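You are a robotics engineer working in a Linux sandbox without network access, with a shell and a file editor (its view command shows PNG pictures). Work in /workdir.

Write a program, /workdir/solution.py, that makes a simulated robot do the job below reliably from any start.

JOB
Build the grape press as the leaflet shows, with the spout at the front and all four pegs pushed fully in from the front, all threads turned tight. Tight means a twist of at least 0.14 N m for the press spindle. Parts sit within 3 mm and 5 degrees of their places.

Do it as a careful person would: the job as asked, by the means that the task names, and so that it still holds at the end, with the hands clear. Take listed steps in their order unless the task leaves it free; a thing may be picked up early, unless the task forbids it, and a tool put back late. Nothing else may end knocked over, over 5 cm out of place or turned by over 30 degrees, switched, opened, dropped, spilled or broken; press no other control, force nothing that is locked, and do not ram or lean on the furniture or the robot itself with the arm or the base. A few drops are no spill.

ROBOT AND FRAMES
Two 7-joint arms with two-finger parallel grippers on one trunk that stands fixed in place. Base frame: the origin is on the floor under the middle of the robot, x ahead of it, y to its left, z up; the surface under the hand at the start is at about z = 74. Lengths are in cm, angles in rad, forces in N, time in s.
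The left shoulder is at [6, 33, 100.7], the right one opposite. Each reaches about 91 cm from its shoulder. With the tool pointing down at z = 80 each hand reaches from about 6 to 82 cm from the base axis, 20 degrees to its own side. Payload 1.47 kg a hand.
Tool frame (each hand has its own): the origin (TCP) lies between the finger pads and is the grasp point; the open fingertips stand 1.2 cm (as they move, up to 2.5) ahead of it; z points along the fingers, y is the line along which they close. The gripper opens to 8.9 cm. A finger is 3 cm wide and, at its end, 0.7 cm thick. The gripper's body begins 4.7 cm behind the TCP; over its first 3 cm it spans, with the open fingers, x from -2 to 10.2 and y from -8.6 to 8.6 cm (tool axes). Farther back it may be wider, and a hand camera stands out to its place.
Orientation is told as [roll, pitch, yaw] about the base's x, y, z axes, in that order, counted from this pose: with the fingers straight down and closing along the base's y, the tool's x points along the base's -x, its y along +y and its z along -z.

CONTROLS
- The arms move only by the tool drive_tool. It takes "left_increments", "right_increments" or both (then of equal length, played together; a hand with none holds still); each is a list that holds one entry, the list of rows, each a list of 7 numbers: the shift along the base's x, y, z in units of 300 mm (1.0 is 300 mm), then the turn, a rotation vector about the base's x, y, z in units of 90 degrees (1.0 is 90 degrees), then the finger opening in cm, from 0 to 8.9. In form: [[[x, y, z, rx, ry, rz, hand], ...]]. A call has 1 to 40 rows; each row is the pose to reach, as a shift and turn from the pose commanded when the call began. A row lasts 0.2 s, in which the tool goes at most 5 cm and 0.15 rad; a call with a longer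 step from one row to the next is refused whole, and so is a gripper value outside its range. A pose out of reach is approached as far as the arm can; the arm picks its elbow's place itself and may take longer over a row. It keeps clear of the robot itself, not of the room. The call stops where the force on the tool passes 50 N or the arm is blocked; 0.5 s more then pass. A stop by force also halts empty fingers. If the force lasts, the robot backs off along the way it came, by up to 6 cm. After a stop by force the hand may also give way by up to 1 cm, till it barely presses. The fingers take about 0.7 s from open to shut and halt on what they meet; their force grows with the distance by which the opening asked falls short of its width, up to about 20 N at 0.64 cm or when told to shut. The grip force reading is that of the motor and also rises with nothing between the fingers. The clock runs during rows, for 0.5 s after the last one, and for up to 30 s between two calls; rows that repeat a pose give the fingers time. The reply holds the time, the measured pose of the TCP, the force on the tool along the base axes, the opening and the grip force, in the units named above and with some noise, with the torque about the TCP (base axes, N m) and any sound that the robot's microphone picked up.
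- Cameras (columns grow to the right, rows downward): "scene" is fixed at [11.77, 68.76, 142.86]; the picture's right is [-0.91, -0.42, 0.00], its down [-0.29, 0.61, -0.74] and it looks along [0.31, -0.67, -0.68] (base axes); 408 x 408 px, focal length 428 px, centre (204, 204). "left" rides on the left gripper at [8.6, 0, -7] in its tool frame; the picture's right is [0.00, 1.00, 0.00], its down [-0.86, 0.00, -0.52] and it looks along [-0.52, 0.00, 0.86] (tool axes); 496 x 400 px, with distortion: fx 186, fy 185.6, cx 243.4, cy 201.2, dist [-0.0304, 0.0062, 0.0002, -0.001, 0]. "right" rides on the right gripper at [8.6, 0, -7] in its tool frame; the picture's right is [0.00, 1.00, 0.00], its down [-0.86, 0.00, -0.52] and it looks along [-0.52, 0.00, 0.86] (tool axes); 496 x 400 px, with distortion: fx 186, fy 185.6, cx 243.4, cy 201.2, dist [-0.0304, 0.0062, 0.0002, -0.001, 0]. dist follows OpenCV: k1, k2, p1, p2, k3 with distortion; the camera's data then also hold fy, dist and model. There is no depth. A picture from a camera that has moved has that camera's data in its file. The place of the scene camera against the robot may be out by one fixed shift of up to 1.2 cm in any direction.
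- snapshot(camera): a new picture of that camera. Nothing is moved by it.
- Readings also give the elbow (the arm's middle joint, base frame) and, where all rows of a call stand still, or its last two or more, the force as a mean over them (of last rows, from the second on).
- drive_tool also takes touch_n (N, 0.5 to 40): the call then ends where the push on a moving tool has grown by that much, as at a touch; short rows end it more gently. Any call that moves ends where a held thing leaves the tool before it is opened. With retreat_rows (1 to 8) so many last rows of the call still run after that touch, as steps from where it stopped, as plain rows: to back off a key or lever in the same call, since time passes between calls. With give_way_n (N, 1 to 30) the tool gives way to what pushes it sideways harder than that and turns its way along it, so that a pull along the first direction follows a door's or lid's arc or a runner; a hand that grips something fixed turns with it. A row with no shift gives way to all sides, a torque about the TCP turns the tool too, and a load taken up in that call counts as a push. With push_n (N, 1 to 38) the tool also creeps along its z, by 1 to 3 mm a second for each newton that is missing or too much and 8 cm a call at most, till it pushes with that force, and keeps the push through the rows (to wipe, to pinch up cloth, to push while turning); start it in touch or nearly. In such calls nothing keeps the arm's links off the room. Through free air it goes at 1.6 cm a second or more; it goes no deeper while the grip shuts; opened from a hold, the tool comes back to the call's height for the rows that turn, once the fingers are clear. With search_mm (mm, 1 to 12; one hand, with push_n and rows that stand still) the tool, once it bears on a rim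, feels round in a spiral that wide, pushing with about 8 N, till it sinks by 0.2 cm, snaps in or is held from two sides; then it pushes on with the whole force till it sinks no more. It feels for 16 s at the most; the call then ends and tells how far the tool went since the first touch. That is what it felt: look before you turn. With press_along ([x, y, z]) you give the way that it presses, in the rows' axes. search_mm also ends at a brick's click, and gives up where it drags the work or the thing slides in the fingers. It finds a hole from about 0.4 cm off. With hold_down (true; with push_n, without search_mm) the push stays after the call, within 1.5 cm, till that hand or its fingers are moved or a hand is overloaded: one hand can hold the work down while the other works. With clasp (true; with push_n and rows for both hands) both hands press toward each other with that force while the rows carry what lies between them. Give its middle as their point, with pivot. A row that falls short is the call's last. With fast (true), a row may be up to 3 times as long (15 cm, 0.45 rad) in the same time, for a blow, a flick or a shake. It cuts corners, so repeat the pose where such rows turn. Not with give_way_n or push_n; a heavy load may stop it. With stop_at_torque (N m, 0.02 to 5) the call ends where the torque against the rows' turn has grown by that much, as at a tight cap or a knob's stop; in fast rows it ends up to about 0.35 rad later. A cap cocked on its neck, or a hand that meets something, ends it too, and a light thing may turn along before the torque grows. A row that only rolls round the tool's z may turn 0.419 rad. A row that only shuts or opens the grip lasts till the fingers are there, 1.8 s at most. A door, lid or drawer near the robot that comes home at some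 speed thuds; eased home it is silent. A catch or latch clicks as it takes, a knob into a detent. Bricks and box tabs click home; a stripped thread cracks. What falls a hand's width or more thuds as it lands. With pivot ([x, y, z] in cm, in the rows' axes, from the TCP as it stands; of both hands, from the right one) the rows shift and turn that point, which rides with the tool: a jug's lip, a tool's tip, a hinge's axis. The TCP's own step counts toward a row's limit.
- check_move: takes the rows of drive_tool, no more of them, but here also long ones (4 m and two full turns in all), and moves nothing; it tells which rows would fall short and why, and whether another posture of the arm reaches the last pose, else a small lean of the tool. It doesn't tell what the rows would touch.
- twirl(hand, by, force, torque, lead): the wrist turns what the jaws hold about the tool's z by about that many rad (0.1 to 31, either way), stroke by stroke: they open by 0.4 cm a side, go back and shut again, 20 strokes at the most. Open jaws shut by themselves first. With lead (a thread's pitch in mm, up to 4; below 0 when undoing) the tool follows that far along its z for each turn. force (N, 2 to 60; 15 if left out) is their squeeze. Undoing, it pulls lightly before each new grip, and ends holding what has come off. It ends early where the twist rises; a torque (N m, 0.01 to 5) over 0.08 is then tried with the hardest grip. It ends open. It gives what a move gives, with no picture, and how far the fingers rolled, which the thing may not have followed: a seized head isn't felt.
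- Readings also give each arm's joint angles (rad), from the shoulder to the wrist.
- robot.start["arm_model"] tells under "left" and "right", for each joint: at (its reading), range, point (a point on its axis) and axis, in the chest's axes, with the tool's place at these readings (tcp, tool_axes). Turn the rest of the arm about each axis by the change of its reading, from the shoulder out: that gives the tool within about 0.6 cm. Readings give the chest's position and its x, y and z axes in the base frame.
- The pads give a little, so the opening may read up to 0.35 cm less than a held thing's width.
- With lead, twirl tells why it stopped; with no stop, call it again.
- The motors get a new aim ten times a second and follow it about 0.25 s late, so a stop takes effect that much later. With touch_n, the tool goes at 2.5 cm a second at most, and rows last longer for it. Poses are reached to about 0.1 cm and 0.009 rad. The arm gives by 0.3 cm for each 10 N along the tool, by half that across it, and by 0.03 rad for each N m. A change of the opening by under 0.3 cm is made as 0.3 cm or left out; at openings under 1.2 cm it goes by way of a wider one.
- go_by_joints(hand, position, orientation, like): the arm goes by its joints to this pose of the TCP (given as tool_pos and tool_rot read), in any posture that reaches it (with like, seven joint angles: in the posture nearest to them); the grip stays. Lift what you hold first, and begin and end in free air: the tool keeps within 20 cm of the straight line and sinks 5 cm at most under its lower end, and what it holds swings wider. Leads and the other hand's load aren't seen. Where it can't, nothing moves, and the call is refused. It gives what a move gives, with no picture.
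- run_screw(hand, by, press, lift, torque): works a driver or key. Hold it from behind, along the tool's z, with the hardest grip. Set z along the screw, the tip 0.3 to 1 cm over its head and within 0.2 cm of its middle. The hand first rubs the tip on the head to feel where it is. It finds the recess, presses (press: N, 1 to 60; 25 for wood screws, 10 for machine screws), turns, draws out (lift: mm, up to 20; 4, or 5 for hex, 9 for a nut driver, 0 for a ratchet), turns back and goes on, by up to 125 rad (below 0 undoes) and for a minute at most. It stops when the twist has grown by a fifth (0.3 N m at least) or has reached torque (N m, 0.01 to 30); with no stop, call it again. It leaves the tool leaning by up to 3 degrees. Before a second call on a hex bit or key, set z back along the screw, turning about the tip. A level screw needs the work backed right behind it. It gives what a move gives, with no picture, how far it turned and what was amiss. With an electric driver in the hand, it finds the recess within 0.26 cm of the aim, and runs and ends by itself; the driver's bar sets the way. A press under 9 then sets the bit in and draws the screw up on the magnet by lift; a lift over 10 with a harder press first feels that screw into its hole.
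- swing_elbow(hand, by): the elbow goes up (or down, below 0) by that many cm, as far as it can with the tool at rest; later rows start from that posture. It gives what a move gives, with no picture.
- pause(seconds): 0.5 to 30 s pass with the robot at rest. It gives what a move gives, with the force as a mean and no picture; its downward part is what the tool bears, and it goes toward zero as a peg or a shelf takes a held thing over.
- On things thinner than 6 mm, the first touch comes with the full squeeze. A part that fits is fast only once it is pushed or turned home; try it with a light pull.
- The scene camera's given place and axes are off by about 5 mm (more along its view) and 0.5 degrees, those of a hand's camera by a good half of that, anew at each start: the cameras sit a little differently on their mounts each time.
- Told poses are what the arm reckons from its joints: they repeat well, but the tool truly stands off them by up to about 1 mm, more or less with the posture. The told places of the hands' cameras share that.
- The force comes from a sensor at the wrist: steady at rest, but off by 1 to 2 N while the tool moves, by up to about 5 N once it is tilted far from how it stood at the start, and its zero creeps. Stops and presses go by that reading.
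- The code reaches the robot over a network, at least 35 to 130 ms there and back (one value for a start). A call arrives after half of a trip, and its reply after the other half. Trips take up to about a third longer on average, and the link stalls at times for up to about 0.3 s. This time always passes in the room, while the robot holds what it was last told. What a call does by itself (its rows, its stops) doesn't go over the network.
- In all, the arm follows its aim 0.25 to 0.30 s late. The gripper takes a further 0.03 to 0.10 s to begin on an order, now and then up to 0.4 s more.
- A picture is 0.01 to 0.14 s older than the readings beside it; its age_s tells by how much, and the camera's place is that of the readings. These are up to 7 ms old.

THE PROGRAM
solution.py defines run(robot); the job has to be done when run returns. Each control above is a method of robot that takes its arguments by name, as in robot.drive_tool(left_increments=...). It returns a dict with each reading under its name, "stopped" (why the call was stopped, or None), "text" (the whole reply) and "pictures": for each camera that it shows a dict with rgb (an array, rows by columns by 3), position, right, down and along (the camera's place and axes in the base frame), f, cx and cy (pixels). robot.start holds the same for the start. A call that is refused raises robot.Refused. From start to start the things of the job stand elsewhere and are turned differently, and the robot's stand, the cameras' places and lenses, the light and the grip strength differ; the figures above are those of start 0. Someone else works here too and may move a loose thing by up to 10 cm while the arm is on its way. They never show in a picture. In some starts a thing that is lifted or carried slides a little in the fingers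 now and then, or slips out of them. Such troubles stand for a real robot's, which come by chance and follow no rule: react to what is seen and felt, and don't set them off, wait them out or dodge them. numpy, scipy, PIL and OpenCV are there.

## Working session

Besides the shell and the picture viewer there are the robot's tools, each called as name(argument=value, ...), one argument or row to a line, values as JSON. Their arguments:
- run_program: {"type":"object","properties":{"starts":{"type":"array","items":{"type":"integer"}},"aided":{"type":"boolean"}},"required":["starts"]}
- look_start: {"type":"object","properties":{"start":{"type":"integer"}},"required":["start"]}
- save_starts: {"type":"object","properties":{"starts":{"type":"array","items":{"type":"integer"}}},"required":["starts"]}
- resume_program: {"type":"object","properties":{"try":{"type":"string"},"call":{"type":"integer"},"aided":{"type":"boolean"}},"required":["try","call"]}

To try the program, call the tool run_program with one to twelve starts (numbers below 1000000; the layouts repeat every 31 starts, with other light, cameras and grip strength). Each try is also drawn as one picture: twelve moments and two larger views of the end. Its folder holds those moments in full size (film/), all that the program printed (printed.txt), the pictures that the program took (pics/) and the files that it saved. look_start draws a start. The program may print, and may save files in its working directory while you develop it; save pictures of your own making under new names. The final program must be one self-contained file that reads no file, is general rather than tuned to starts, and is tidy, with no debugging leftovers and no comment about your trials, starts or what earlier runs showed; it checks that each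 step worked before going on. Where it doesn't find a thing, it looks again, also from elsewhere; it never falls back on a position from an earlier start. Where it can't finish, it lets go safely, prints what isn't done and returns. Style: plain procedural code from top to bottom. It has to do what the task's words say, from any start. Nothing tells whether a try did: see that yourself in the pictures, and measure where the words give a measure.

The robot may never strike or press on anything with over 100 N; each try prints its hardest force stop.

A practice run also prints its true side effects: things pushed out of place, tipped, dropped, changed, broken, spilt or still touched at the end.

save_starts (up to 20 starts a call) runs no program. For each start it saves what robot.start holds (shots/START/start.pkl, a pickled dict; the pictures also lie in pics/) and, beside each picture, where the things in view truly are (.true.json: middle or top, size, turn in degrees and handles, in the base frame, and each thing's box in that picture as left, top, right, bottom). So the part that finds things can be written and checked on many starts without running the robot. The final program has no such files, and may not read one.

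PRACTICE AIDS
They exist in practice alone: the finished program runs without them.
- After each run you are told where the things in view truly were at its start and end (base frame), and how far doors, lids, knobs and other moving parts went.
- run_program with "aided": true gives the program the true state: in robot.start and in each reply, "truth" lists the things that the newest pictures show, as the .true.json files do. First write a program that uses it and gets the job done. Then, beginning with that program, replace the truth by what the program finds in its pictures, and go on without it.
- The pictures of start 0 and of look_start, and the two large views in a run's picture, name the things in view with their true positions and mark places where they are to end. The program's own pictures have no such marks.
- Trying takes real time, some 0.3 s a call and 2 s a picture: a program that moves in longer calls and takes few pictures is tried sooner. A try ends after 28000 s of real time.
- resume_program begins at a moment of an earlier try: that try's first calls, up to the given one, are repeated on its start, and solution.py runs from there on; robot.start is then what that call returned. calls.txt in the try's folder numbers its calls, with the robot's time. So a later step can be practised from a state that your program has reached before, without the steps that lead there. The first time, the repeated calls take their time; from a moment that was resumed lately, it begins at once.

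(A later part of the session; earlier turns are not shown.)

```bash
cd /workdir && cat dev/s4_plan.py dev/debug.py dev/lg.sh dev/show.py dev/offl.py dev/build.sh
```

```text
# ---------------------------------------------------------------- planning how to take and place a part

GAP, TIGHT_GAP = 1.6, 0.9  # how much wider than a part the fingers open, where there is room and where there is little
STANDOFF = 7.0  # how far back the hand halts to look at a part
LIFTS = [4 * Z] + [apply(turn(Z, yaw), np.array([aside, 0, up]))[0] for aside, up in ((2, 4), (4, 3), (5, 1.2))
                   for yaw in range(0, 360, 30)]
HOVER = 2.5  # how far short of touching a part halts before it is put in
PEG_OUT = 2.2  # how far a peg is left sticking out before it is pushed home
DOWN = turn(Y, 180)


def grips(frame, width, tilts=(0,), depths=(0,), cost=0.0):
    """Ways to grip a part at a frame of its own, along whose z the fingers point and along whose y they close."""
    return [SimpleNamespace(pose=frame @ turn(Y, tilt) @ turn(Z, flip) @ shift((depth - fingertip(width)) * Z),
                            width=width, openings=(width + GAP, width + TIGHT_GAP), cost=cost + max(depths) - depth)
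            for tilt, flip, depth in product(tilts, (0, 180), depths)]


def unhindered(kind, candidates):
    """The grips in which only the pads touch the part."""
    return [grip for grip in candidates
            if distance_to(SHAPES[kind], apply(grip.pose, hand_points(grip.width + 0.6)[0])).min() > 0.2]


WALL = DOWN @ turn(Z, 90)
HUB_GRIPS = grips(shift(7.6 * Z) @ WALL, 3.2)
GRIPS = {
    "pan": [grip for angle in (0, 67, -67, 113, -113) for grip in grips(
        turn(Z, angle) @ shift((6.3, 0, 0.75)) @ turn(Y, 8.5) @ WALL, 0.5, cost=abs(angle) / 200)],
    "basket": grips(shift((4.7, 0, 5.5)) @ WALL, 1.07) + grips(shift((4.7, 0, 5.5)) @ WALL, 1.07, (-20, 20), cost=1.5),
    "plate": grips(shift(1.6 * Z) @ DOWN, 3.15) + grips(shift(2.0 * Z) @ DOWN, 3.15, (20,), cost=1.5),
    "block": grips(shift(0.5 * Z) @ DOWN, 4.2) + grips(shift(0.9 * Z) @ DOWN, 4.2, (20,), cost=1.5),
    "post": unhindered("post", [grip for z in (0, 2.2, 4.4) for spin, width in ((0, 3.6), (90, 3.2)) for grip in grips(
        shift(z * Z) @ turn(Z, spin), width, range(15, 181, 15), (1.0, 0.6, 0.2), z / 15)]),
    "peg": [grip for z in (-1.3, -1.7, -2.1) for grip in grips(shift(z * Z), 1.8, (45, 60, 75, 90), (0.7, 0.4), -1.3 - z)],
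    "beam": [grip for y in (0, 2.5, 5) for grip in grips(
        shift((0, y, 1.8)) @ WALL, 4.8, (-30, -15, 0, 15, 30), (1.0, 0.2), y / 4)],
    "spindle": HUB_GRIPS + unhindered("spindle", [
        grip for z in (4.7, 5.4) for spin in (0, 8, -8, 16, -16, 30, -30, 90) for grip in grips(
            shift(z * Z) @ turn(Z, spin), 2.05, (75, 90, 105, 120, 135), (0.8, 0.55, 0.35), 1.0)]),
}
PUSHES = [SimpleNamespace(pose=shift(-2 * Z) @ turn(Y, tilt) @ shift((1.5, 0, -fingertip(0))) @ turn(Z, flip),
                          openings=(0, 0), cost=abs(tilt - 40) / 40) for tilt in (25, 40, 55, 70) for flip in (0, 180)]
TWINS = {**ALIKE, **{kind: [turn(Z, angle) for angle in range(0, 360, 15)] for kind in ROUND}}


def goal_at(pose, depth=0.0, way=-Z, slack=0.3, overshoot=0.35):
    """A place for a part, on the table or so deep in a seat; it is reached when no more than the slack is left."""
    return SimpleNamespace(pose=pose, depth=depth, way=way, snug=depth > 0, slack=slack if depth else 0.6, overshoot=overshoot)


def hand_room(chains, openings, things):
    """The room to spare round the open hand on its way along each chain of three tool poses."""
    spare = np.full(len(chains), 1.0)
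    for opening in set(openings):
        points, pads = hand_points(opening)
        for share, end in ((0, 0), *product((0.35, 1), (0, 2))):
            clear = (spare > 0) & (openings == opening)
            poses = (1 - share) * chains[clear, 1] + share * chains[clear, end]
            spare[clear] = np.minimum(spare[clear], room(apply(poses, points), pads, things) + share * 0.2)
    return spare


def workable(options, hands, things):
    """For each option and hand that can follow its chain of tool poses clear of the things, a costed copy."""
    options = [option for option in options if option.chain[1][2, 2] < 0.1]
    if not options:
        return []
    state.idle = state.parked
    chains = np.array([option.chain for option in options])
    wide, narrow = np.transpose([option.grip.openings for option in options])
    nearby = [t for t in things if norm(chains[:, 1, :3, 3] - middle(t), axis=1).min() < SIZE[t.kind] + 28]
    spare = hand_room(chains, wide, nearby)
    tight = spare <= 0
    openings = np.where(tight, narrow, wide)
    spare[tight] = hand_room(chains[tight], openings[tight], nearby).clip(None, 0.1)
    found = []
    for hand in hands:
        wrists = chains[:, 1, :3, 3] - 25 * chains[:, 1, :3, 2]
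        chosen = np.flatnonzero((spare > 0) & (norm(wrists - state.arms[hand].points[1], axis=1) < 73))
        if len(chosen):
            for k, joints, cost in zip(chosen, *postures(hand, chains[chosen], things)):
                cost += 1.5 * (1 - spare[k]) ** 2 + (1 + chains[k, 1, 2, 2]) ** 2 + 0.7 * tight[k]
                cost += 2 * sum(np.abs((pose - chains[k, 1]) * (6, 6, 6, 1)).max() < 1 for pose in state.shunned)
                if np.isfinite(cost):
                    found.append(SimpleNamespace(**vars(options[k]), hand=hand, joints=joints, opening=openings[k], cost=cost))
    return found


def leans_on(other, thing):
    return not other.fitted and not near(other.kind, other.pose, at_rest(other), 0.6, 6) \
        and distance_to(thing.shape, apply(inv(thing.pose) @ other.pose, skin(other.shape, 0.5))).min() < 0.4


def ways_to_take(thing, things, candidates=None):
    """The ways in which a hand can come to the part, grip it and lift it."""
    if any(other.kind in ("post", "spindle") and middle(other)[2] > middle(thing)[2] and leans_on(other, thing)
           for other in things):
        return []
    lift = next((lift for lift in LIFTS if not in_the_way(
        thing, [shift(share * lift) @ thing.pose for share in (0.4, 0.7, 1.0, 1.3)], things)), None)
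    for rolls in ((0,), (-12, 12))[:1 + (thing.kind == "post")]:  # the fingers roll a post square as they shut
        options = []
        for grip, twin, roll in product(candidates or GRIPS[thing.kind], TWINS[thing.kind], rolls):
            pose = thing.pose @ twin @ turn(Z, roll) @ grip.pose
            if lift is not None and abs(pose[2, 1]) < 0.7:
                options.append(SimpleNamespace(grip=grip, twin=twin @ turn(Z, roll),
                                               chain=[pose @ shift(-STANDOFF * Z), pose, shift(lift) @ pose]))
        takes = workable(options, HANDS, things)
        if takes:
            break
    return takes


def ways_to_place(kind, takes, goals, things):
    """The ways in which the hands, with the grips of these takes, can put the part in and draw back."""
    options = []
    for grip, twin, goal in product({id(take.grip): take.grip for take in takes}.values(), TWINS[kind], goals):
        pose = goal.pose @ twin @ grip.pose
        options.append(SimpleNamespace(grip=grip, twin=twin, goal=goal, chain=[
            shift(-(goal.depth + HOVER) * goal.way) @ pose, pose, pose @ shift(-STANDOFF * Z)]))
    return workable(options, {take.hand for take in takes}, things)


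def ways_to_push(peg, home, back):
    """The ways in which shut fingers can push the peg home, starting that far back; the best first."""
    options = []
    for push, twin in product(PUSHES, TWINS["peg"]):
        pose = home @ twin @ push.pose
        start = shift(-back * home[:3, 2]) @ pose
        options.append(SimpleNamespace(grip=push, chain=[start, pose, start @ shift(-4 * Z)]))
    return sorted(workable(options, HANDS, obstacles(peg)), key=effort)


def viewpoints(hand, thing, axis, poses):
    """Postures in which the hand's camera sees much of the thing in these poses, best along the axis; the best first."""
    surface = np.random.default_rng(0).permutation(skin(thing.shape, 0.5))[:50]
    points = np.vstack([apply(pose, surface) for pose in poses])
    target = points.mean(axis=0)
    tools = np.array([pointing_down(target, yaw, tilt) @ turn(Z, roll) @ shift(-back * Z) for yaw, tilt, roll, back
                      in product(range(0, 360, 30), (25, 45, 65), range(0, 360, 90), (13, 21, 30, 45))])
    tools = tools[(room(apply(tools, hand_points(0)[0]), hand_points(0)[1], obstacles()) > 2)
                  & (norm(apply(tools, -25 * Z)[:, 0] - state.arms[hand].points[1], axis=1) < 72)]
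    if len(tools) == 0:
        return []
    joints, costs = postures(hand, tools[:, None], obstacles())
    screens = [t for t in obstacles(thing) if norm(middle(t) - target) < SIZE[t.kind] + 12]
    screens.append(SimpleNamespace(pose=tool(OTHER[hand]), shape=hand_shape(state.opening[OTHER[hand]])))
    found = []
    for pose, posture, cost in zip(tools, joints[:, 0], costs):
        if cost < 2:
            eye = apply(pose, CAMERA)[0]
            share = 1 - np.any([hidden(screen, eye, points) for screen in screens], axis=0).mean()
            distance = max(norm(eye - target), 22)
            found.append((share * (0.3 + abs((eye - target) @ axis) / distance) / distance * (1 - 0.15 * cost), posture))
    return [posture for _, posture in sorted(found, key=lambda item: -item[0])]


def effort(way):
    """The cost of a way, with that of getting there from the arm's present posture."""
    return way.cost + way.grip.cost + 0.15 * np.abs(way.joints[0] - measured_joints(way.hand)).sum()


def in_the_way(thing, poses, things):
    """Whether the part, in these poses, would run deeper into one of the things than it seems to be now."""
    surface = skin(thing.shape, 0.8)
    points = np.array([apply(pose, surface) for pose in [thing.pose, *poses]])
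    gaps = [distance_to(t.shape, apply(inv(t.pose), points)).min(axis=1) for t in things]
    return any(gap[1:].min() < min(0, gap[0] - 0.05) for gap in gaps)


def plan_transfer(thing, goals, things):
    """The best way to take the part and the way to put it in at one of the goals; None if there is none."""
    goals = [goal for goal in goals if not in_the_way(
        thing, [shift(-back * goal.way) @ goal.pose for back in np.linspace(0, goal.depth + HOVER, 5)],
        [t for t in things if not t.fitted])]
    takes = ways_to_take(thing, things) if goals else []
    pairs = [(take.cost + place.cost + take.grip.cost + 0.1 * np.abs(take.joints[2] - place.joints[0]).sum(), take, place)
             for place in ways_to_place(thing.kind, takes, goals, things) for take in takes
             if take.hand == place.hand and take.grip is place.grip]
    for cost, take, place in sorted(pairs, key=lambda pair: pair[0])[:12]:
        load = SimpleNamespace(thing=thing, pose=inv(take.grip.pose))
        if route(take.hand, take.joints[2], place.joints[0], take.grip.width, load, things):
            return SimpleNamespace(thing=thing, take=take, place=place, goals=goals, cost=cost)
    return None


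def free_spots(thing):
    """Spots on the table with room round them for the part, the best first."""
    spots = np.array([(x, y, TABLE + 2) for x in range(30, 72, 3) for y in range(-60, 61, 3)])
    spare = np.min([distance_to(t.shape, apply(inv(t.pose), spots)) for t in obstacles(thing)] + [over_table(spots) + 2], axis=0)
    spare -= SIZE[thing.kind]
    ahead = apply(inv(fitted("base")[0].pose), spots)
    usable = (spare > 1) & ((ahead[:, 0] > 0) | (np.abs(ahead[:, 1]) > POST_Y + SIZE[thing.kind] + 5))
    worth = spare.clip(None, 7) - 0.08 * norm(spots - middle(thing), axis=1) - 0.1 * np.abs(spots[:, 0] - 50)
    chosen = []
    for spot in spots[usable][np.argsort(-worth[usable])]:
        if all(norm(spot - other) > 10 for other in chosen):
            chosen.append(spot)
    return chosen


def resting_places(thing):
    """For each of a few free spots, the poses in which the part can be put down there."""
    rest = at_rest(thing)
    rest = shift((*-apply(rest, np.mean(bounds(thing.shape), axis=0))[0, :2], 0)) @ rest
    yaws = (0,) if thing.kind in ("basket", "plate", "block") else range(0, 360, 45)
    return [[shift((*spot[:2], 0)) @ turn(Z, yaw) @ rest for yaw in yaws] for spot in free_spots(thing)[:4]]


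def plan_aside(thing, goals=()):
    """A plan to put the part down on a free spot; with goals, such that it can be taken on to one of them."""
    things = obstacles(thing)
    if not ways_to_take(thing, things):
        return None
    for poses in resting_places(thing):
        poses = [pose for pose in poses if not goals or plan_transfer(new_thing(thing.kind, pose), goals, things)]
        plan = plan_transfer(thing, [goal_at(pose) for pose in poses], things)
        if plan:
            return plan
    return None


def plan_step(parts, goals):
    """A plan to put one of the parts in or, failing that, one that makes way for it or gives a better hold on it."""
    plans = [plan for plan in (plan_transfer(part, goals, obstacles(part)) for part in parts) if plan]
    if plans:
        return min(plans, key=lambda plan: plan.cost)
    for part in parts:
        sites = np.array([middle(part)] + [goal.pose[:3, 3] for goal in goals])
        for other in obstacles(part):
            if other.kind in PARTS and not other.fitted and distance_to(other.shape, apply(inv(other.pose), sites)).min() < 16:
                plan = plan_transfer(part, goals, obstacles(part, other)) and plan_aside(other)
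                if plan:
                    return plan
    return next(filter(None, (plan_aside(part, goals) for part in parts)), None)


def fitted(kind):
    return [thing for thing in state.things if thing.kind == kind and thing.fitted]


def loose(kind):
    return [thing for thing in state.things if thing.kind == kind and not thing.fitted]


def places(kind):
    """The places on the press, as far as it is built, where the next part of this kind may go."""
    base = fitted("base")[0].pose

    def centred(host, height):
        centre = np.mean([middle(thing) for thing in fitted(host)], axis=0)
        return shift((*centre[:2] - base[:2, 3], height)) @ base

    if kind == "post":
        goals = [goal_at(base @ shift((0, s * POST_Y, 12.2)), 3.5) for s in BOTH]
    elif kind == "peg":
        level = fitted("beam")[0].pose @ shift(1.8 * Z) if fitted("beam") else base @ shift(4.2 * Z)
        level = level @ turn(Z, 180 * (level[0, 0] < 0))
        goals = [goal_at(level @ shift((-2.4 - PEG_OUT, s * POST_Y, 0)) @ LYING, 3.2, level[:3, 0], 0.8, 0) for s in BOTH]
    else:
        host, height, depth = {"pan": ("base", 6.0, 1.5), "basket": ("base", 6.4, 2.0), "plate": ("basket", 11.6, 2.6),
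                               "block": ("plate", 15.0, 1.2), "beam": ("post", 18.4, 3.5),
                               "spindle": ("beam", 20.3, 2.0)}[kind]
        goals = [goal_at(centred(host, height), depth)]
    if kind == "spindle":
        goals = [goal_at(goals[0].pose @ turn(Z, yaw), goals[0].depth) for yaw in range(0, 180, 30)]
    return [goal for goal in goals if not any(near(kind, goal.pose, t.pose, 4, 181) for t in fitted(kind))]


def boxed_in(steps):
    """The parts that will be hard to get at when their turn comes, because of the press as it will then stand."""
    things, found = state.things, []
    state.things = [SimpleNamespace(**vars(thing), real=thing) for thing in things]
    for kind in steps:
        parts = loose(kind)
        if not parts:
            break
        if kind in ("post", "beam", "spindle"):
            fixed = [t for t in obstacles() if t.fitted or t.kind not in PARTS]
            found += [part.real for part in parts if not any(take.cost < 2.5 for take in ways_to_take(part, fixed))]
        parts[0].pose, parts[0].fitted = places(kind)[0].pose, True
    state.things = things
    return found


# ---- DEBUG
import time as _time, pickle as _pickle, functools as _ft
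np.set_printoptions(precision=2, suppress=True, linewidth=170)
_N={'must pan':'pan','grape basket':'basket','pressing plate':'plate','thrust block':'block','press beam':'beam','press post':'post','walnut peg':'peg','press spindle':'spindle'}
_D=SimpleNamespace(truth=None,n=0,calls=0,log=open('log.txt','w'),last=None)
def _log(*a):
    print('%4.0f c%d'%(state.reply['t'],_D.calls),*a,file=_D.log,flush=True)
def _err(th):
    ts=[t for t in _D.truth or [] if _N.get(t['name'])==th.kind]
    if not ts: return ''
    t=min(ts,key=lambda t:norm(middle(th)-t['centre']));return 'err%s t%s'%(middle(th)-t['centre'],t.get('tilt'))
class _R:
    def __init__(s,r): s.r=r;s.start=r.start;s.Refused=r.Refused
    def __getattr__(s,n):
        def f(**k):
            _D.calls+=1
            try: o=getattr(s.r,n)(**k)
            except s.r.Refused as e: _log('REFUSED',n,str(e)[:200]);raise
            if n=='snapshot': _D.truth=(o.get('truth') or [])+((_D.truth or []) if getattr(_D,'sn',0)==_D.calls-1 else []);_D.sn=_D.calls;_D.last=o['pictures']
            else:
                x=[l for l in o['text'].split('\n') if any(w in l.lower() for w in('sound','short','heard','thud','click','felt','left the','sank','crack'))]
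                if o['stopped'] or x: _log('   ~',n,{a:b for a,b in k.items() if 'incr' not in a and a not in('position','orientation','like')},str(o['stopped'])[:90],[l[:170] for l in x],'F',[o[h+'_wrist_force'] for h in HANDS if h in str(list(k)[0])+str(k.get('hand'))])
            return o
        return f
def _wrap(name,before=None,after=None):
    f=globals()[name]
    def g(*a,**k):
        c=before(*a) if before else None;t=_time.time();r=f(*a,**k)
        if after: after(r,c,_time.time()-t,*a)
        return r
    globals()[name]=g
def _td(p): return 'tilt%.0f dir%.0f cam%s'%(np.degrees(np.arccos(np.clip(-p[2,2],-1,1))),np.degrees(np.arctan2(p[1,2],p[0,2])),p[:3,0].round(1))
def _dump(tag,**k):
    _D.n+=1;_pickle.dump(dict(tag=tag,things=[(t.kind,t.pose,t.fitted,t.belief) for t in state.things],clutter=[(t.kind,t.pose) for t in state.clutter],mounts=state.mounts,tints=state.tints,table=state.table,truth=_D.truth,reply={a:b for a,b in state.reply.items() if a!='pictures'},**k),open('d%03d_%s.pkl'%(_D.n,tag),'wb'))
def _snap(r,c,dt,hand): r.raw=(hand,_D.last[hand],{a:b for a,b in state.reply.items() if a!='pictures'},_D.truth)
_wrap('snapshot',after=_snap)
def _refit(r,c,dt,th,views,a,b,*g):
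    _dump('fit_'+th.kind,views=[v.raw for v in views],start=c,end=th.pose,kind=th.kind,beliefs=(a,b),guesses=g)
    cc=np.mean(bounds(th.shape),axis=0)
    _log('   fit#%d'%_D.n,th.kind,'m%.2f'%r,'moved',(apply(th.pose,cc)-apply(c,cc))[0],np.degrees(turn_between(c,th.pose)).round(1),_err(th))
_wrap('refit',lambda th,*a:th.pose,_refit)
def _stock(r,c,dt,views):
    _dump('stock',views=[v.raw for v in views]);_log('STOCK#%d'%_D.n,len(views),'%.0fs'%dt,'missing',missing(),' '.join('%s%s%.2f'%(t.kind,middle(t).round(0)[:2],t.merit) for t in state.things if not t.fitted))
_wrap('take_stock',after=_stock)
_wrap('plan_step',after=lambda r,c,dt,parts,g:_log('PLAN',parts[0].kind,'%.0fs'%dt,r and (r.thing.kind,middle(r.thing).round(0),r.take.hand,round(r.cost,1),_td(r.take.chain[1]),_td(r.place.chain[1]),'' if r.place.goal.snug else 'ASIDE')) or (r is None and _dump('noplan')))
_wrap('boxed_in',after=lambda r,c,dt,s:r and _log('BOXED',[t.kind for t in r]))
_wrap('pick_up',after=lambda r,c,dt,th,tk:_log('  pick',th.kind,r,'w',state.reply[tk.hand+'_grip_width']))
_wrap('insert',after=lambda r,c,dt,h,g,p:_log('  insert',r,'off',tool(h)[:3,3]-p[:3,3],'F',state.reply[h+'_wrist_force'],'w',state.reply[h+'_grip_width']))
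_wrap('seated',after=lambda r,c,dt,th,g:_log('  seated',r,np.round(offset(th.kind,th.pose,g.pose),2)))
_wrap('push_home',after=lambda r,c,dt,p,h:_log('  home',r))
_wrap('forget',after=lambda r,c,dt,th:_log('  FORGET',th.kind,middle(th).round(0)))
_wrap('put_down',before=lambda h:_log('  PUT DOWN',holding(h),state.reply[h+'_grip_width']))
_wrap('hop',after=lambda r,c,dt,h,q,*a:np.abs((measured_joints(h)-q)@np.array([[1,0,1,0,0,0,0],[0,1,0,0,0,0,0],[0,0,0,1,0,0,0],[0,0,0,0,0,1,0],[0,0,0,0,1,0,1]]).T).max()>.25 and _log('  HOP OFF',q,measured_joints(h)))
_wrap('watch',after=lambda r,c,dt,h,th,ax,*a:_log('  watch',r,'%.0fs'%dt,'d%.0f'%norm(e:=apply(tool(h),CAMERA)[0]-middle(th)),'cos%.1f'%abs(e@ax/norm(e))))
_wrap('travel',after=lambda r,c,dt,*a:r or _log('  TRAVEL FAILED',a[0],a[1]))
_wrap('draw_back',before=lambda h,o:fitted('spindle') and _log('  twist',state.reply[h+'_torque'],'z',tool(h)[2,3].round(2),'J7',measured_joints(h)[6]))
_run=run
def run(robot):
    t=_time.time()
    try: _run(_R(robot))
    finally: _log('END real %.0f'%(_time.time()-t))
#!/bin/bash
# lg.sh run [from-pattern] : compact log
sed -e 's/np.float64//g; s/array//g; s/stopped in row \([0-9]*\) ([a-z]* hand): the force on the tool changed by as much as was asked; the */touch@\1/; s/drive_tool //; s/  */ /g' /workdir/runs/$1/log.txt | sed -n "/${2:-.}/,\$p" | cut -c1-${3:-200}
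exec(open('/workdir/dev/offl.py').read())
ims=[]
for a in sys.argv[2:]:
    n,*h=a.split(':');d,V,th=load_dump(sys.argv[1],int(n))
    ims+=[crop(v,th,330,float(h[0]) if h else SIZE[th.kind]*1.3+1) for v in V[-2:]]
mont(ims,4)
import pickle,sys,time
for f in('s0_parts','s1_arm','s2_see','s3_find','s4_plan','s5_do'): exec(compile(open(f'/workdir/dev/{f}.py').read(),f,'exec'))
def load(n,skip=()):
    sh=pickle.load(open(f'/workdir/data/s{n}.pkl','rb'))
    state.mounts={h:np.zeros(6) for h in HANDS};state.things=[];state.clutter=[];views=[];truth={}
    for k,(h,p,r,t) in enumerate(sh):
        for x in t or []: truth[(x['name'],tuple(x['centre']))]=x
        if k%10 in skip: continue
        state.reply=r;v=read_view(h,p);v.rgb=p['rgb'];views.append(v)
    state.tints={h:table_tint([v for v in views if v.hand==h]) for h in HANDS}
    return views,list(truth.values())
NAMES={'must pan':'pan','grape basket':'basket','pressing plate':'plate','thrust block':'block','press beam':'beam','press post':'post','walnut peg':'peg','press spindle':'spindle','peg holder':'peg holder','post holder':'post holder','press leaflet':'leaflet'}
PAINT=dict(table=(128,128,128),maple=(120,255,255),oak=(0,140,255),walnut=(20,50,110),red=(0,0,255),paper=(255,255,255),steel=(255,200,120),floor=(180,130,200),clay=(255,0,255),green=(0,200,0),dark=(90,0,0))
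def paint(v):
    return (sum(colours(v)[n].astype(np.float32)[:,None]*np.float32(c) for n,c in PAINT.items()).reshape(*v.free.shape,3)*(0.4+0.6*v.free[...,None])).astype(np.uint8)
def overlay(v,things,s=2):
    im=cv2.resize(v.rgb[:,:,::-1],None,fx=s,fy=s,interpolation=cv2.INTER_CUBIC).copy()
    im[cv2.resize((~v.free).astype(np.uint8),None,fx=s,fy=s,interpolation=0)>0]//=np.uint8([1,2,2])
    for t in things:
        p,n=visible_edges(v,t)
        for q in project(v,apply(t.pose,p))[0]: cv2.circle(im,(int(((q[0]+.5)*s-.5)*16),int(((q[1]+.5)*s-.5)*16)),14,(255,255,0),-1,cv2.LINE_AA,4)
    return im
def mont(ims,cols,out='/workdir/tmp/a.png'):
    ims=list(ims)
    while len(ims)%cols: ims.append(np.zeros_like(ims[0]))
    cv2.imwrite(out,np.vstack([np.hstack(ims[i:i+cols]) for i in range(0,len(ims),cols)]))
def truth_of(kind,tr): return [t for t in tr if NAMES.get(t['name'])==kind]
def err(thing,tr):
    ts=truth_of(thing.kind,tr)
    if not ts: return np.zeros(3)*np.nan,None
    t=min(ts,key=lambda t:norm(middle(thing)-t['centre']))
    return middle(thing)-t['centre'],t
def yaw_of(p): return np.degrees(np.arctan2(p[1,0],p[0,0]))
np.set_printoptions(precision=2,suppress=True,linewidth=160)
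LAYOUTS=(0,1,4,6,7,9,12,16,18,21,25,30)
def load_fit(n):
    V,tr=load(n);ths,state.mounts,state.table=pickle.load(open(f'/workdir/data/fit{n}.pkl','rb'))
    state.things=[new_thing(k,p) for k,p in ths];return V,tr
def crop(v,th,size=300,half=None,things=None):
    c,l=project(v,middle(th)[None]);r=(half or SIZE[th.kind]*1.05)*v.focal[0]/l[0,2];s=size/2/r
    M=np.float32([[s,0,size/2-s*c[0,0]],[0,s,size/2-s*c[0,1]]])
    im=cv2.warpAffine(v.rgb[:,:,::-1],M,(size,size),flags=cv2.INTER_CUBIC)
    m=cv2.warpAffine((~v.free).astype(np.uint8),M,(size,size),flags=0);im[m>0]//=np.uint8([1,2,2])
    for t in [th] if things is None else things:
        p,n=visible_edges(v,t)
        if not len(p): continue
        q=project(v,apply(t.pose,p))[0];o,st=find_edges(v,q,n,3)
        for a,g in zip(q@M[:,:2].T+M[:,2],st*np.exp(-(o/1.2)**2)): cv2.circle(im,(int(a[0]*16),int(a[1]*16)),18,(255,255,0) if g>.5 else (255,0,255),-1,cv2.LINE_AA,4)
    return im
def load_stock(n):
    V,tr=load(n);ths,state.mounts,state.table,state.clutter=pickle.load(open(f'/workdir/data/stock{n}.pkl','rb'))
    state.things=[new_thing(k,p) for k,p,a in ths]
    for t,(k,p,a) in zip(state.things,ths): t.belief=ANYHOW if a else ON_TABLE;t.merit=.6
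    return V,tr
def fake_robot():
    st=pickle.load(open('/workdir/shots/0/start.pkl','rb'));state.robot=SimpleNamespace(start=st);state.reply=st
    state.arms={h:read_arm(h) for h in HANDS};state.idle={h:np.full((1,3),999.) for h in HANDS};state.load={h:None for h in HANDS};state.shunned=[]
    state.parked={h:postures(h,pointing_down((24,SIDE[h]*80,112),180+SIDE[h]*69)[None,None],[])[0][0,0] for h in HANDS}
    state.pq=state.parked;state.idle=state.parked={h:skeleton(h,state.parked[h][None])[1][0] for h in HANDS}
def load_world(n):
    ths,state.mounts,state.table,state.clutter=pickle.load(open(f'/workdir/data/stock{n}.pkl','rb'))
    state.things=[new_thing(k,p) for k,p,a in ths];b=state.things[0];b.fitted=True;b.pose=b.pose@turn(Z,180*(b.pose[0,0]<0));fake_robot()
def tdesc(p): return 'tilt%3.0f dir%4.0f cam%s'%(np.degrees(np.arccos(np.clip(-p[2,2],-1,1))),np.degrees(np.arctan2(p[1,2],p[0,2])),p[:3,0].round(1))
ORDER=("pan","basket","plate","block","post","post","peg","peg","beam","peg","peg","spindle")
def advance(k):
    for kind in ORDER[:k]:
        th=[x for x in state.things if x.kind==kind and not x.fitted][0];th.pose=places(kind)[0].pose@(shift(2.2*Z) if kind=='peg' else SAME);th.fitted=True
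def limiter(pose,width,things):
    pts,pads=hand_points(width+GAP);P=apply(pose,pts)
    c=[((P[:,2]-TABLE-pads).min(),'table'),(room(P+0,pads,[]),'clutter/table')]+[((distance_to(t.shape,apply(inv(t.pose),P))-pads).min(),t.kind) for t in things]
    return min(c,key=lambda x:x[0])
def why(options,things,hands=HANDS,top=4):
    options=[o for o in options if o.chain[1][2,2]<.1]
    L=[min([limiter(p,o.grip.width,things) for p in o.chain[:]],key=lambda x:x[0]) for o in options]
    ok=[o for o,l in zip(options,L) if l[0]>0]
    print('    options',len(options),'clear',len(ok),'best',[(round(float(l[0]),2),l[1],tdesc(o.chain[1])) for l,o in sorted(zip(L,options),key=lambda x:-x[0][0])[:top]])
    if ok: print('    ik',{h:int(np.isfinite(postures(h,np.array([o.chain for o in ok]),things)[1]).sum()) for h in hands})
def diagnose(thing,goals,things=None):
    global workable
    things=obstacles(thing) if things is None else things;w=workable
    def spy(o,h,t):
        why(o[::max(1,len(o)//1500)],t,h);r=w(o,h,t);print('    workable',len(r));return r
    workable=spy
    print('  plan',bool(plan_transfer(thing,goals,things)));workable=w
import glob
def load_dump(run,n):
    f=glob.glob(f'/workdir/runs/{run}/d{n:03d}_*.pkl')[0];d=pickle.load(open(f,'rb'));fake_robot()
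    state.things=[]
    for k,p,ft,b in d['things']:
        t=new_thing(k,p);t.fitted=ft;t.belief=b;t.merit=.6;state.things.append(t)
    state.clutter=[new_thing(k,p) for k,p in d['clutter']];state.mounts=d['mounts'];state.tints=d['tints'];state.table=d['table']
    V=[]
    for h,p,r,t in d.get('views',[]):
        state.reply=r;v=read_view(h,p);v.rgb=p['rgb'];v.truth=t;V.append(v)
    state.reply=d['reply'];state.opening={h:state.reply[h+'_grip_width'] for h in HANDS}
    th=None
    if 'end' in d: th=min(state.things,key=lambda t:np.abs(t.pose-d['end']).sum())
    return d,V,th
#!/bin/bash
# build.sh [final]
cd /workdir/dev
cat s0_parts.py s1_arm.py s2_see.py s3_find.py s4_plan.py s5_do.py > ../solution.py
[ "$1" = final ] || cat debug.py >> ../solution.py
python3 -m py_compile ../solution.py && wc -l ../solution.py
```

```bash
cd /workdir && dev/build.sh
```

```text
1694 ../solution.py
```

run_program(
  starts=[0,7],
  aided=true,
)

```text
start 0: the program ran to its end; ended at 2263 s after 1461 calls; force stops 0; side effects: none; picture: runs/023_start0/film.png
truly, at the start (base frame, cm): must pan middle [41.7, -36.9, 75.0], turned 21.0 degrees; grape basket middle [60.1, -24.4, 77.7], turned -32.0 degrees; pressing plate middle [39.0, -60.3, 76.1], turned -150.0 degrees; thrust block middle [57.7, -48.0, 75.2], turned -55.0 degrees; press beam middle [48.2, 27.5, 75.9], turned 86.0 degrees; press post middle [31.5, 31.2, 75.6], turned -67.0 degrees; walnut peg middle [37.4, 18.7, 76.5], turned -122.0 degrees; walnut peg middle [32.5, 10.9, 76.5], turned -122.0 degrees; press post middle [68.4, 6.6, 75.6], turned 179.0 degrees; walnut peg middle [35.0, 14.8, 76.5], turned -122.0 degrees; walnut peg middle [30.1, 7.0, 76.5], turned -122.0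 degrees; press spindle middle [69.6, 21.4, 78.8], turned 92.0 degrees; peg holder middle [34.6, 12.4, 75.3], turned -122.0 degrees; post holder middle [59.5, 17.0, 75.9], turned -90.0 degrees
truly, at the end (base frame, cm): must pan middle [48.8, -12.0, 81.0], turned -89.0 degrees; grape basket middle [50.1, -11.9, 84.1], turned -20.0 degrees; pressing plate middle [50.0, -11.8, 87.7], turned -90.0 degrees; thrust block middle [50.0, -11.8, 90.2], turned -9.0 degrees; press beam middle [48.2, 27.5, 75.9], turned 86.0 degrees; press post middle [50.0, -1.5, 86.2], turned -90.0 degrees; walnut peg middle [47.8, -1.5, 78.1], turned -93.0 degrees; walnut peg middle [49.4, -22.5, 78.1], turned 90.0 degrees; press post middle [50.0, -22.5, 86.2], turned -90.0 degrees; walnut peg middle [41.4, -20.2, 74.7], turned 68.0 degrees; walnut peg middle [38.3, 0.6, 74.7], turned 40.0 degrees; press spindle middle [65.9, 42.0, 78.9], turned 92.0 degrees
Not done: fitting peg, beam, peg, peg, spindle and tightening the spindle.

start 7: the program ran to its end; ended at 1863 s after 1242 calls; force stops 0; side effects: none; picture: runs/023_start7/film.png
truly, at the start (base frame, cm): must pan middle [38.6, -27.7, 75.0], turned 106.0 degrees; grape basket middle [57.4, -29.6, 77.7], turned -90.0 degrees; pressing plate middle [45.0, -48.1, 76.1], turned 109.0 degrees; thrust block middle [60.6, -18.7, 75.2], turned -81.0 degrees; press beam middle [48.0, 22.8, 75.9], turned -90.0 degrees; press post middle [35.1, -6.1, 75.6], turned -13.0 degrees; walnut peg middle [31.1, 25.8, 76.5], turned -92.0 degrees; walnut peg middle [30.8, 16.6, 76.5], turned -92.0 degrees; press post middle [34.9, 38.0, 75.6], turned 125.0 degrees; walnut peg middle [31.0, 21.2, 76.5], turned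 -92.0 degrees; walnut peg middle [30.6, 12.0, 76.5], turned -92.0 degrees; press spindle middle [67.9, -1.0, 75.3], turned 97.0 degrees; peg holder middle [31.9, 18.9, 75.3], turned -92.0 degrees; post holder middle [59.5, 22.0, 75.9], turned -90.0 degrees
truly, at the end (base frame, cm): must pan middle [48.6, -7.0, 81.0], turned -90.0 degrees; grape basket middle [50.0, -7.0, 84.1], turned -60.0 degrees; pressing plate middle [49.9, -7.2, 87.7], turned 156.0 degrees; thrust block middle [50.0, -7.1, 90.2], turned -59.0 degrees; press beam middle [50.1, -7.0, 94.3], turned -90.0 degrees; press post middle [50.0, -17.5, 86.2], turned 90.0 degrees; walnut peg middle [49.5, 3.4, 94.1], turned -90.0 degrees; walnut peg middle [49.4, -17.5, 78.1], turned -90.0 degrees; press post middle [50.0, 3.5, 86.2], turned 90.0 degrees; walnut peg middle [36.6, 0.5, 74.7], turned 121.0 degrees; walnut peg middle [49.4, 3.4, 78.1], turned -90.0 degrees; press spindle middle [60.3, 48.0, 75.3], turned 141.0 degrees
Not done: fitting peg, peg, spindle and tightening the spindle.
```

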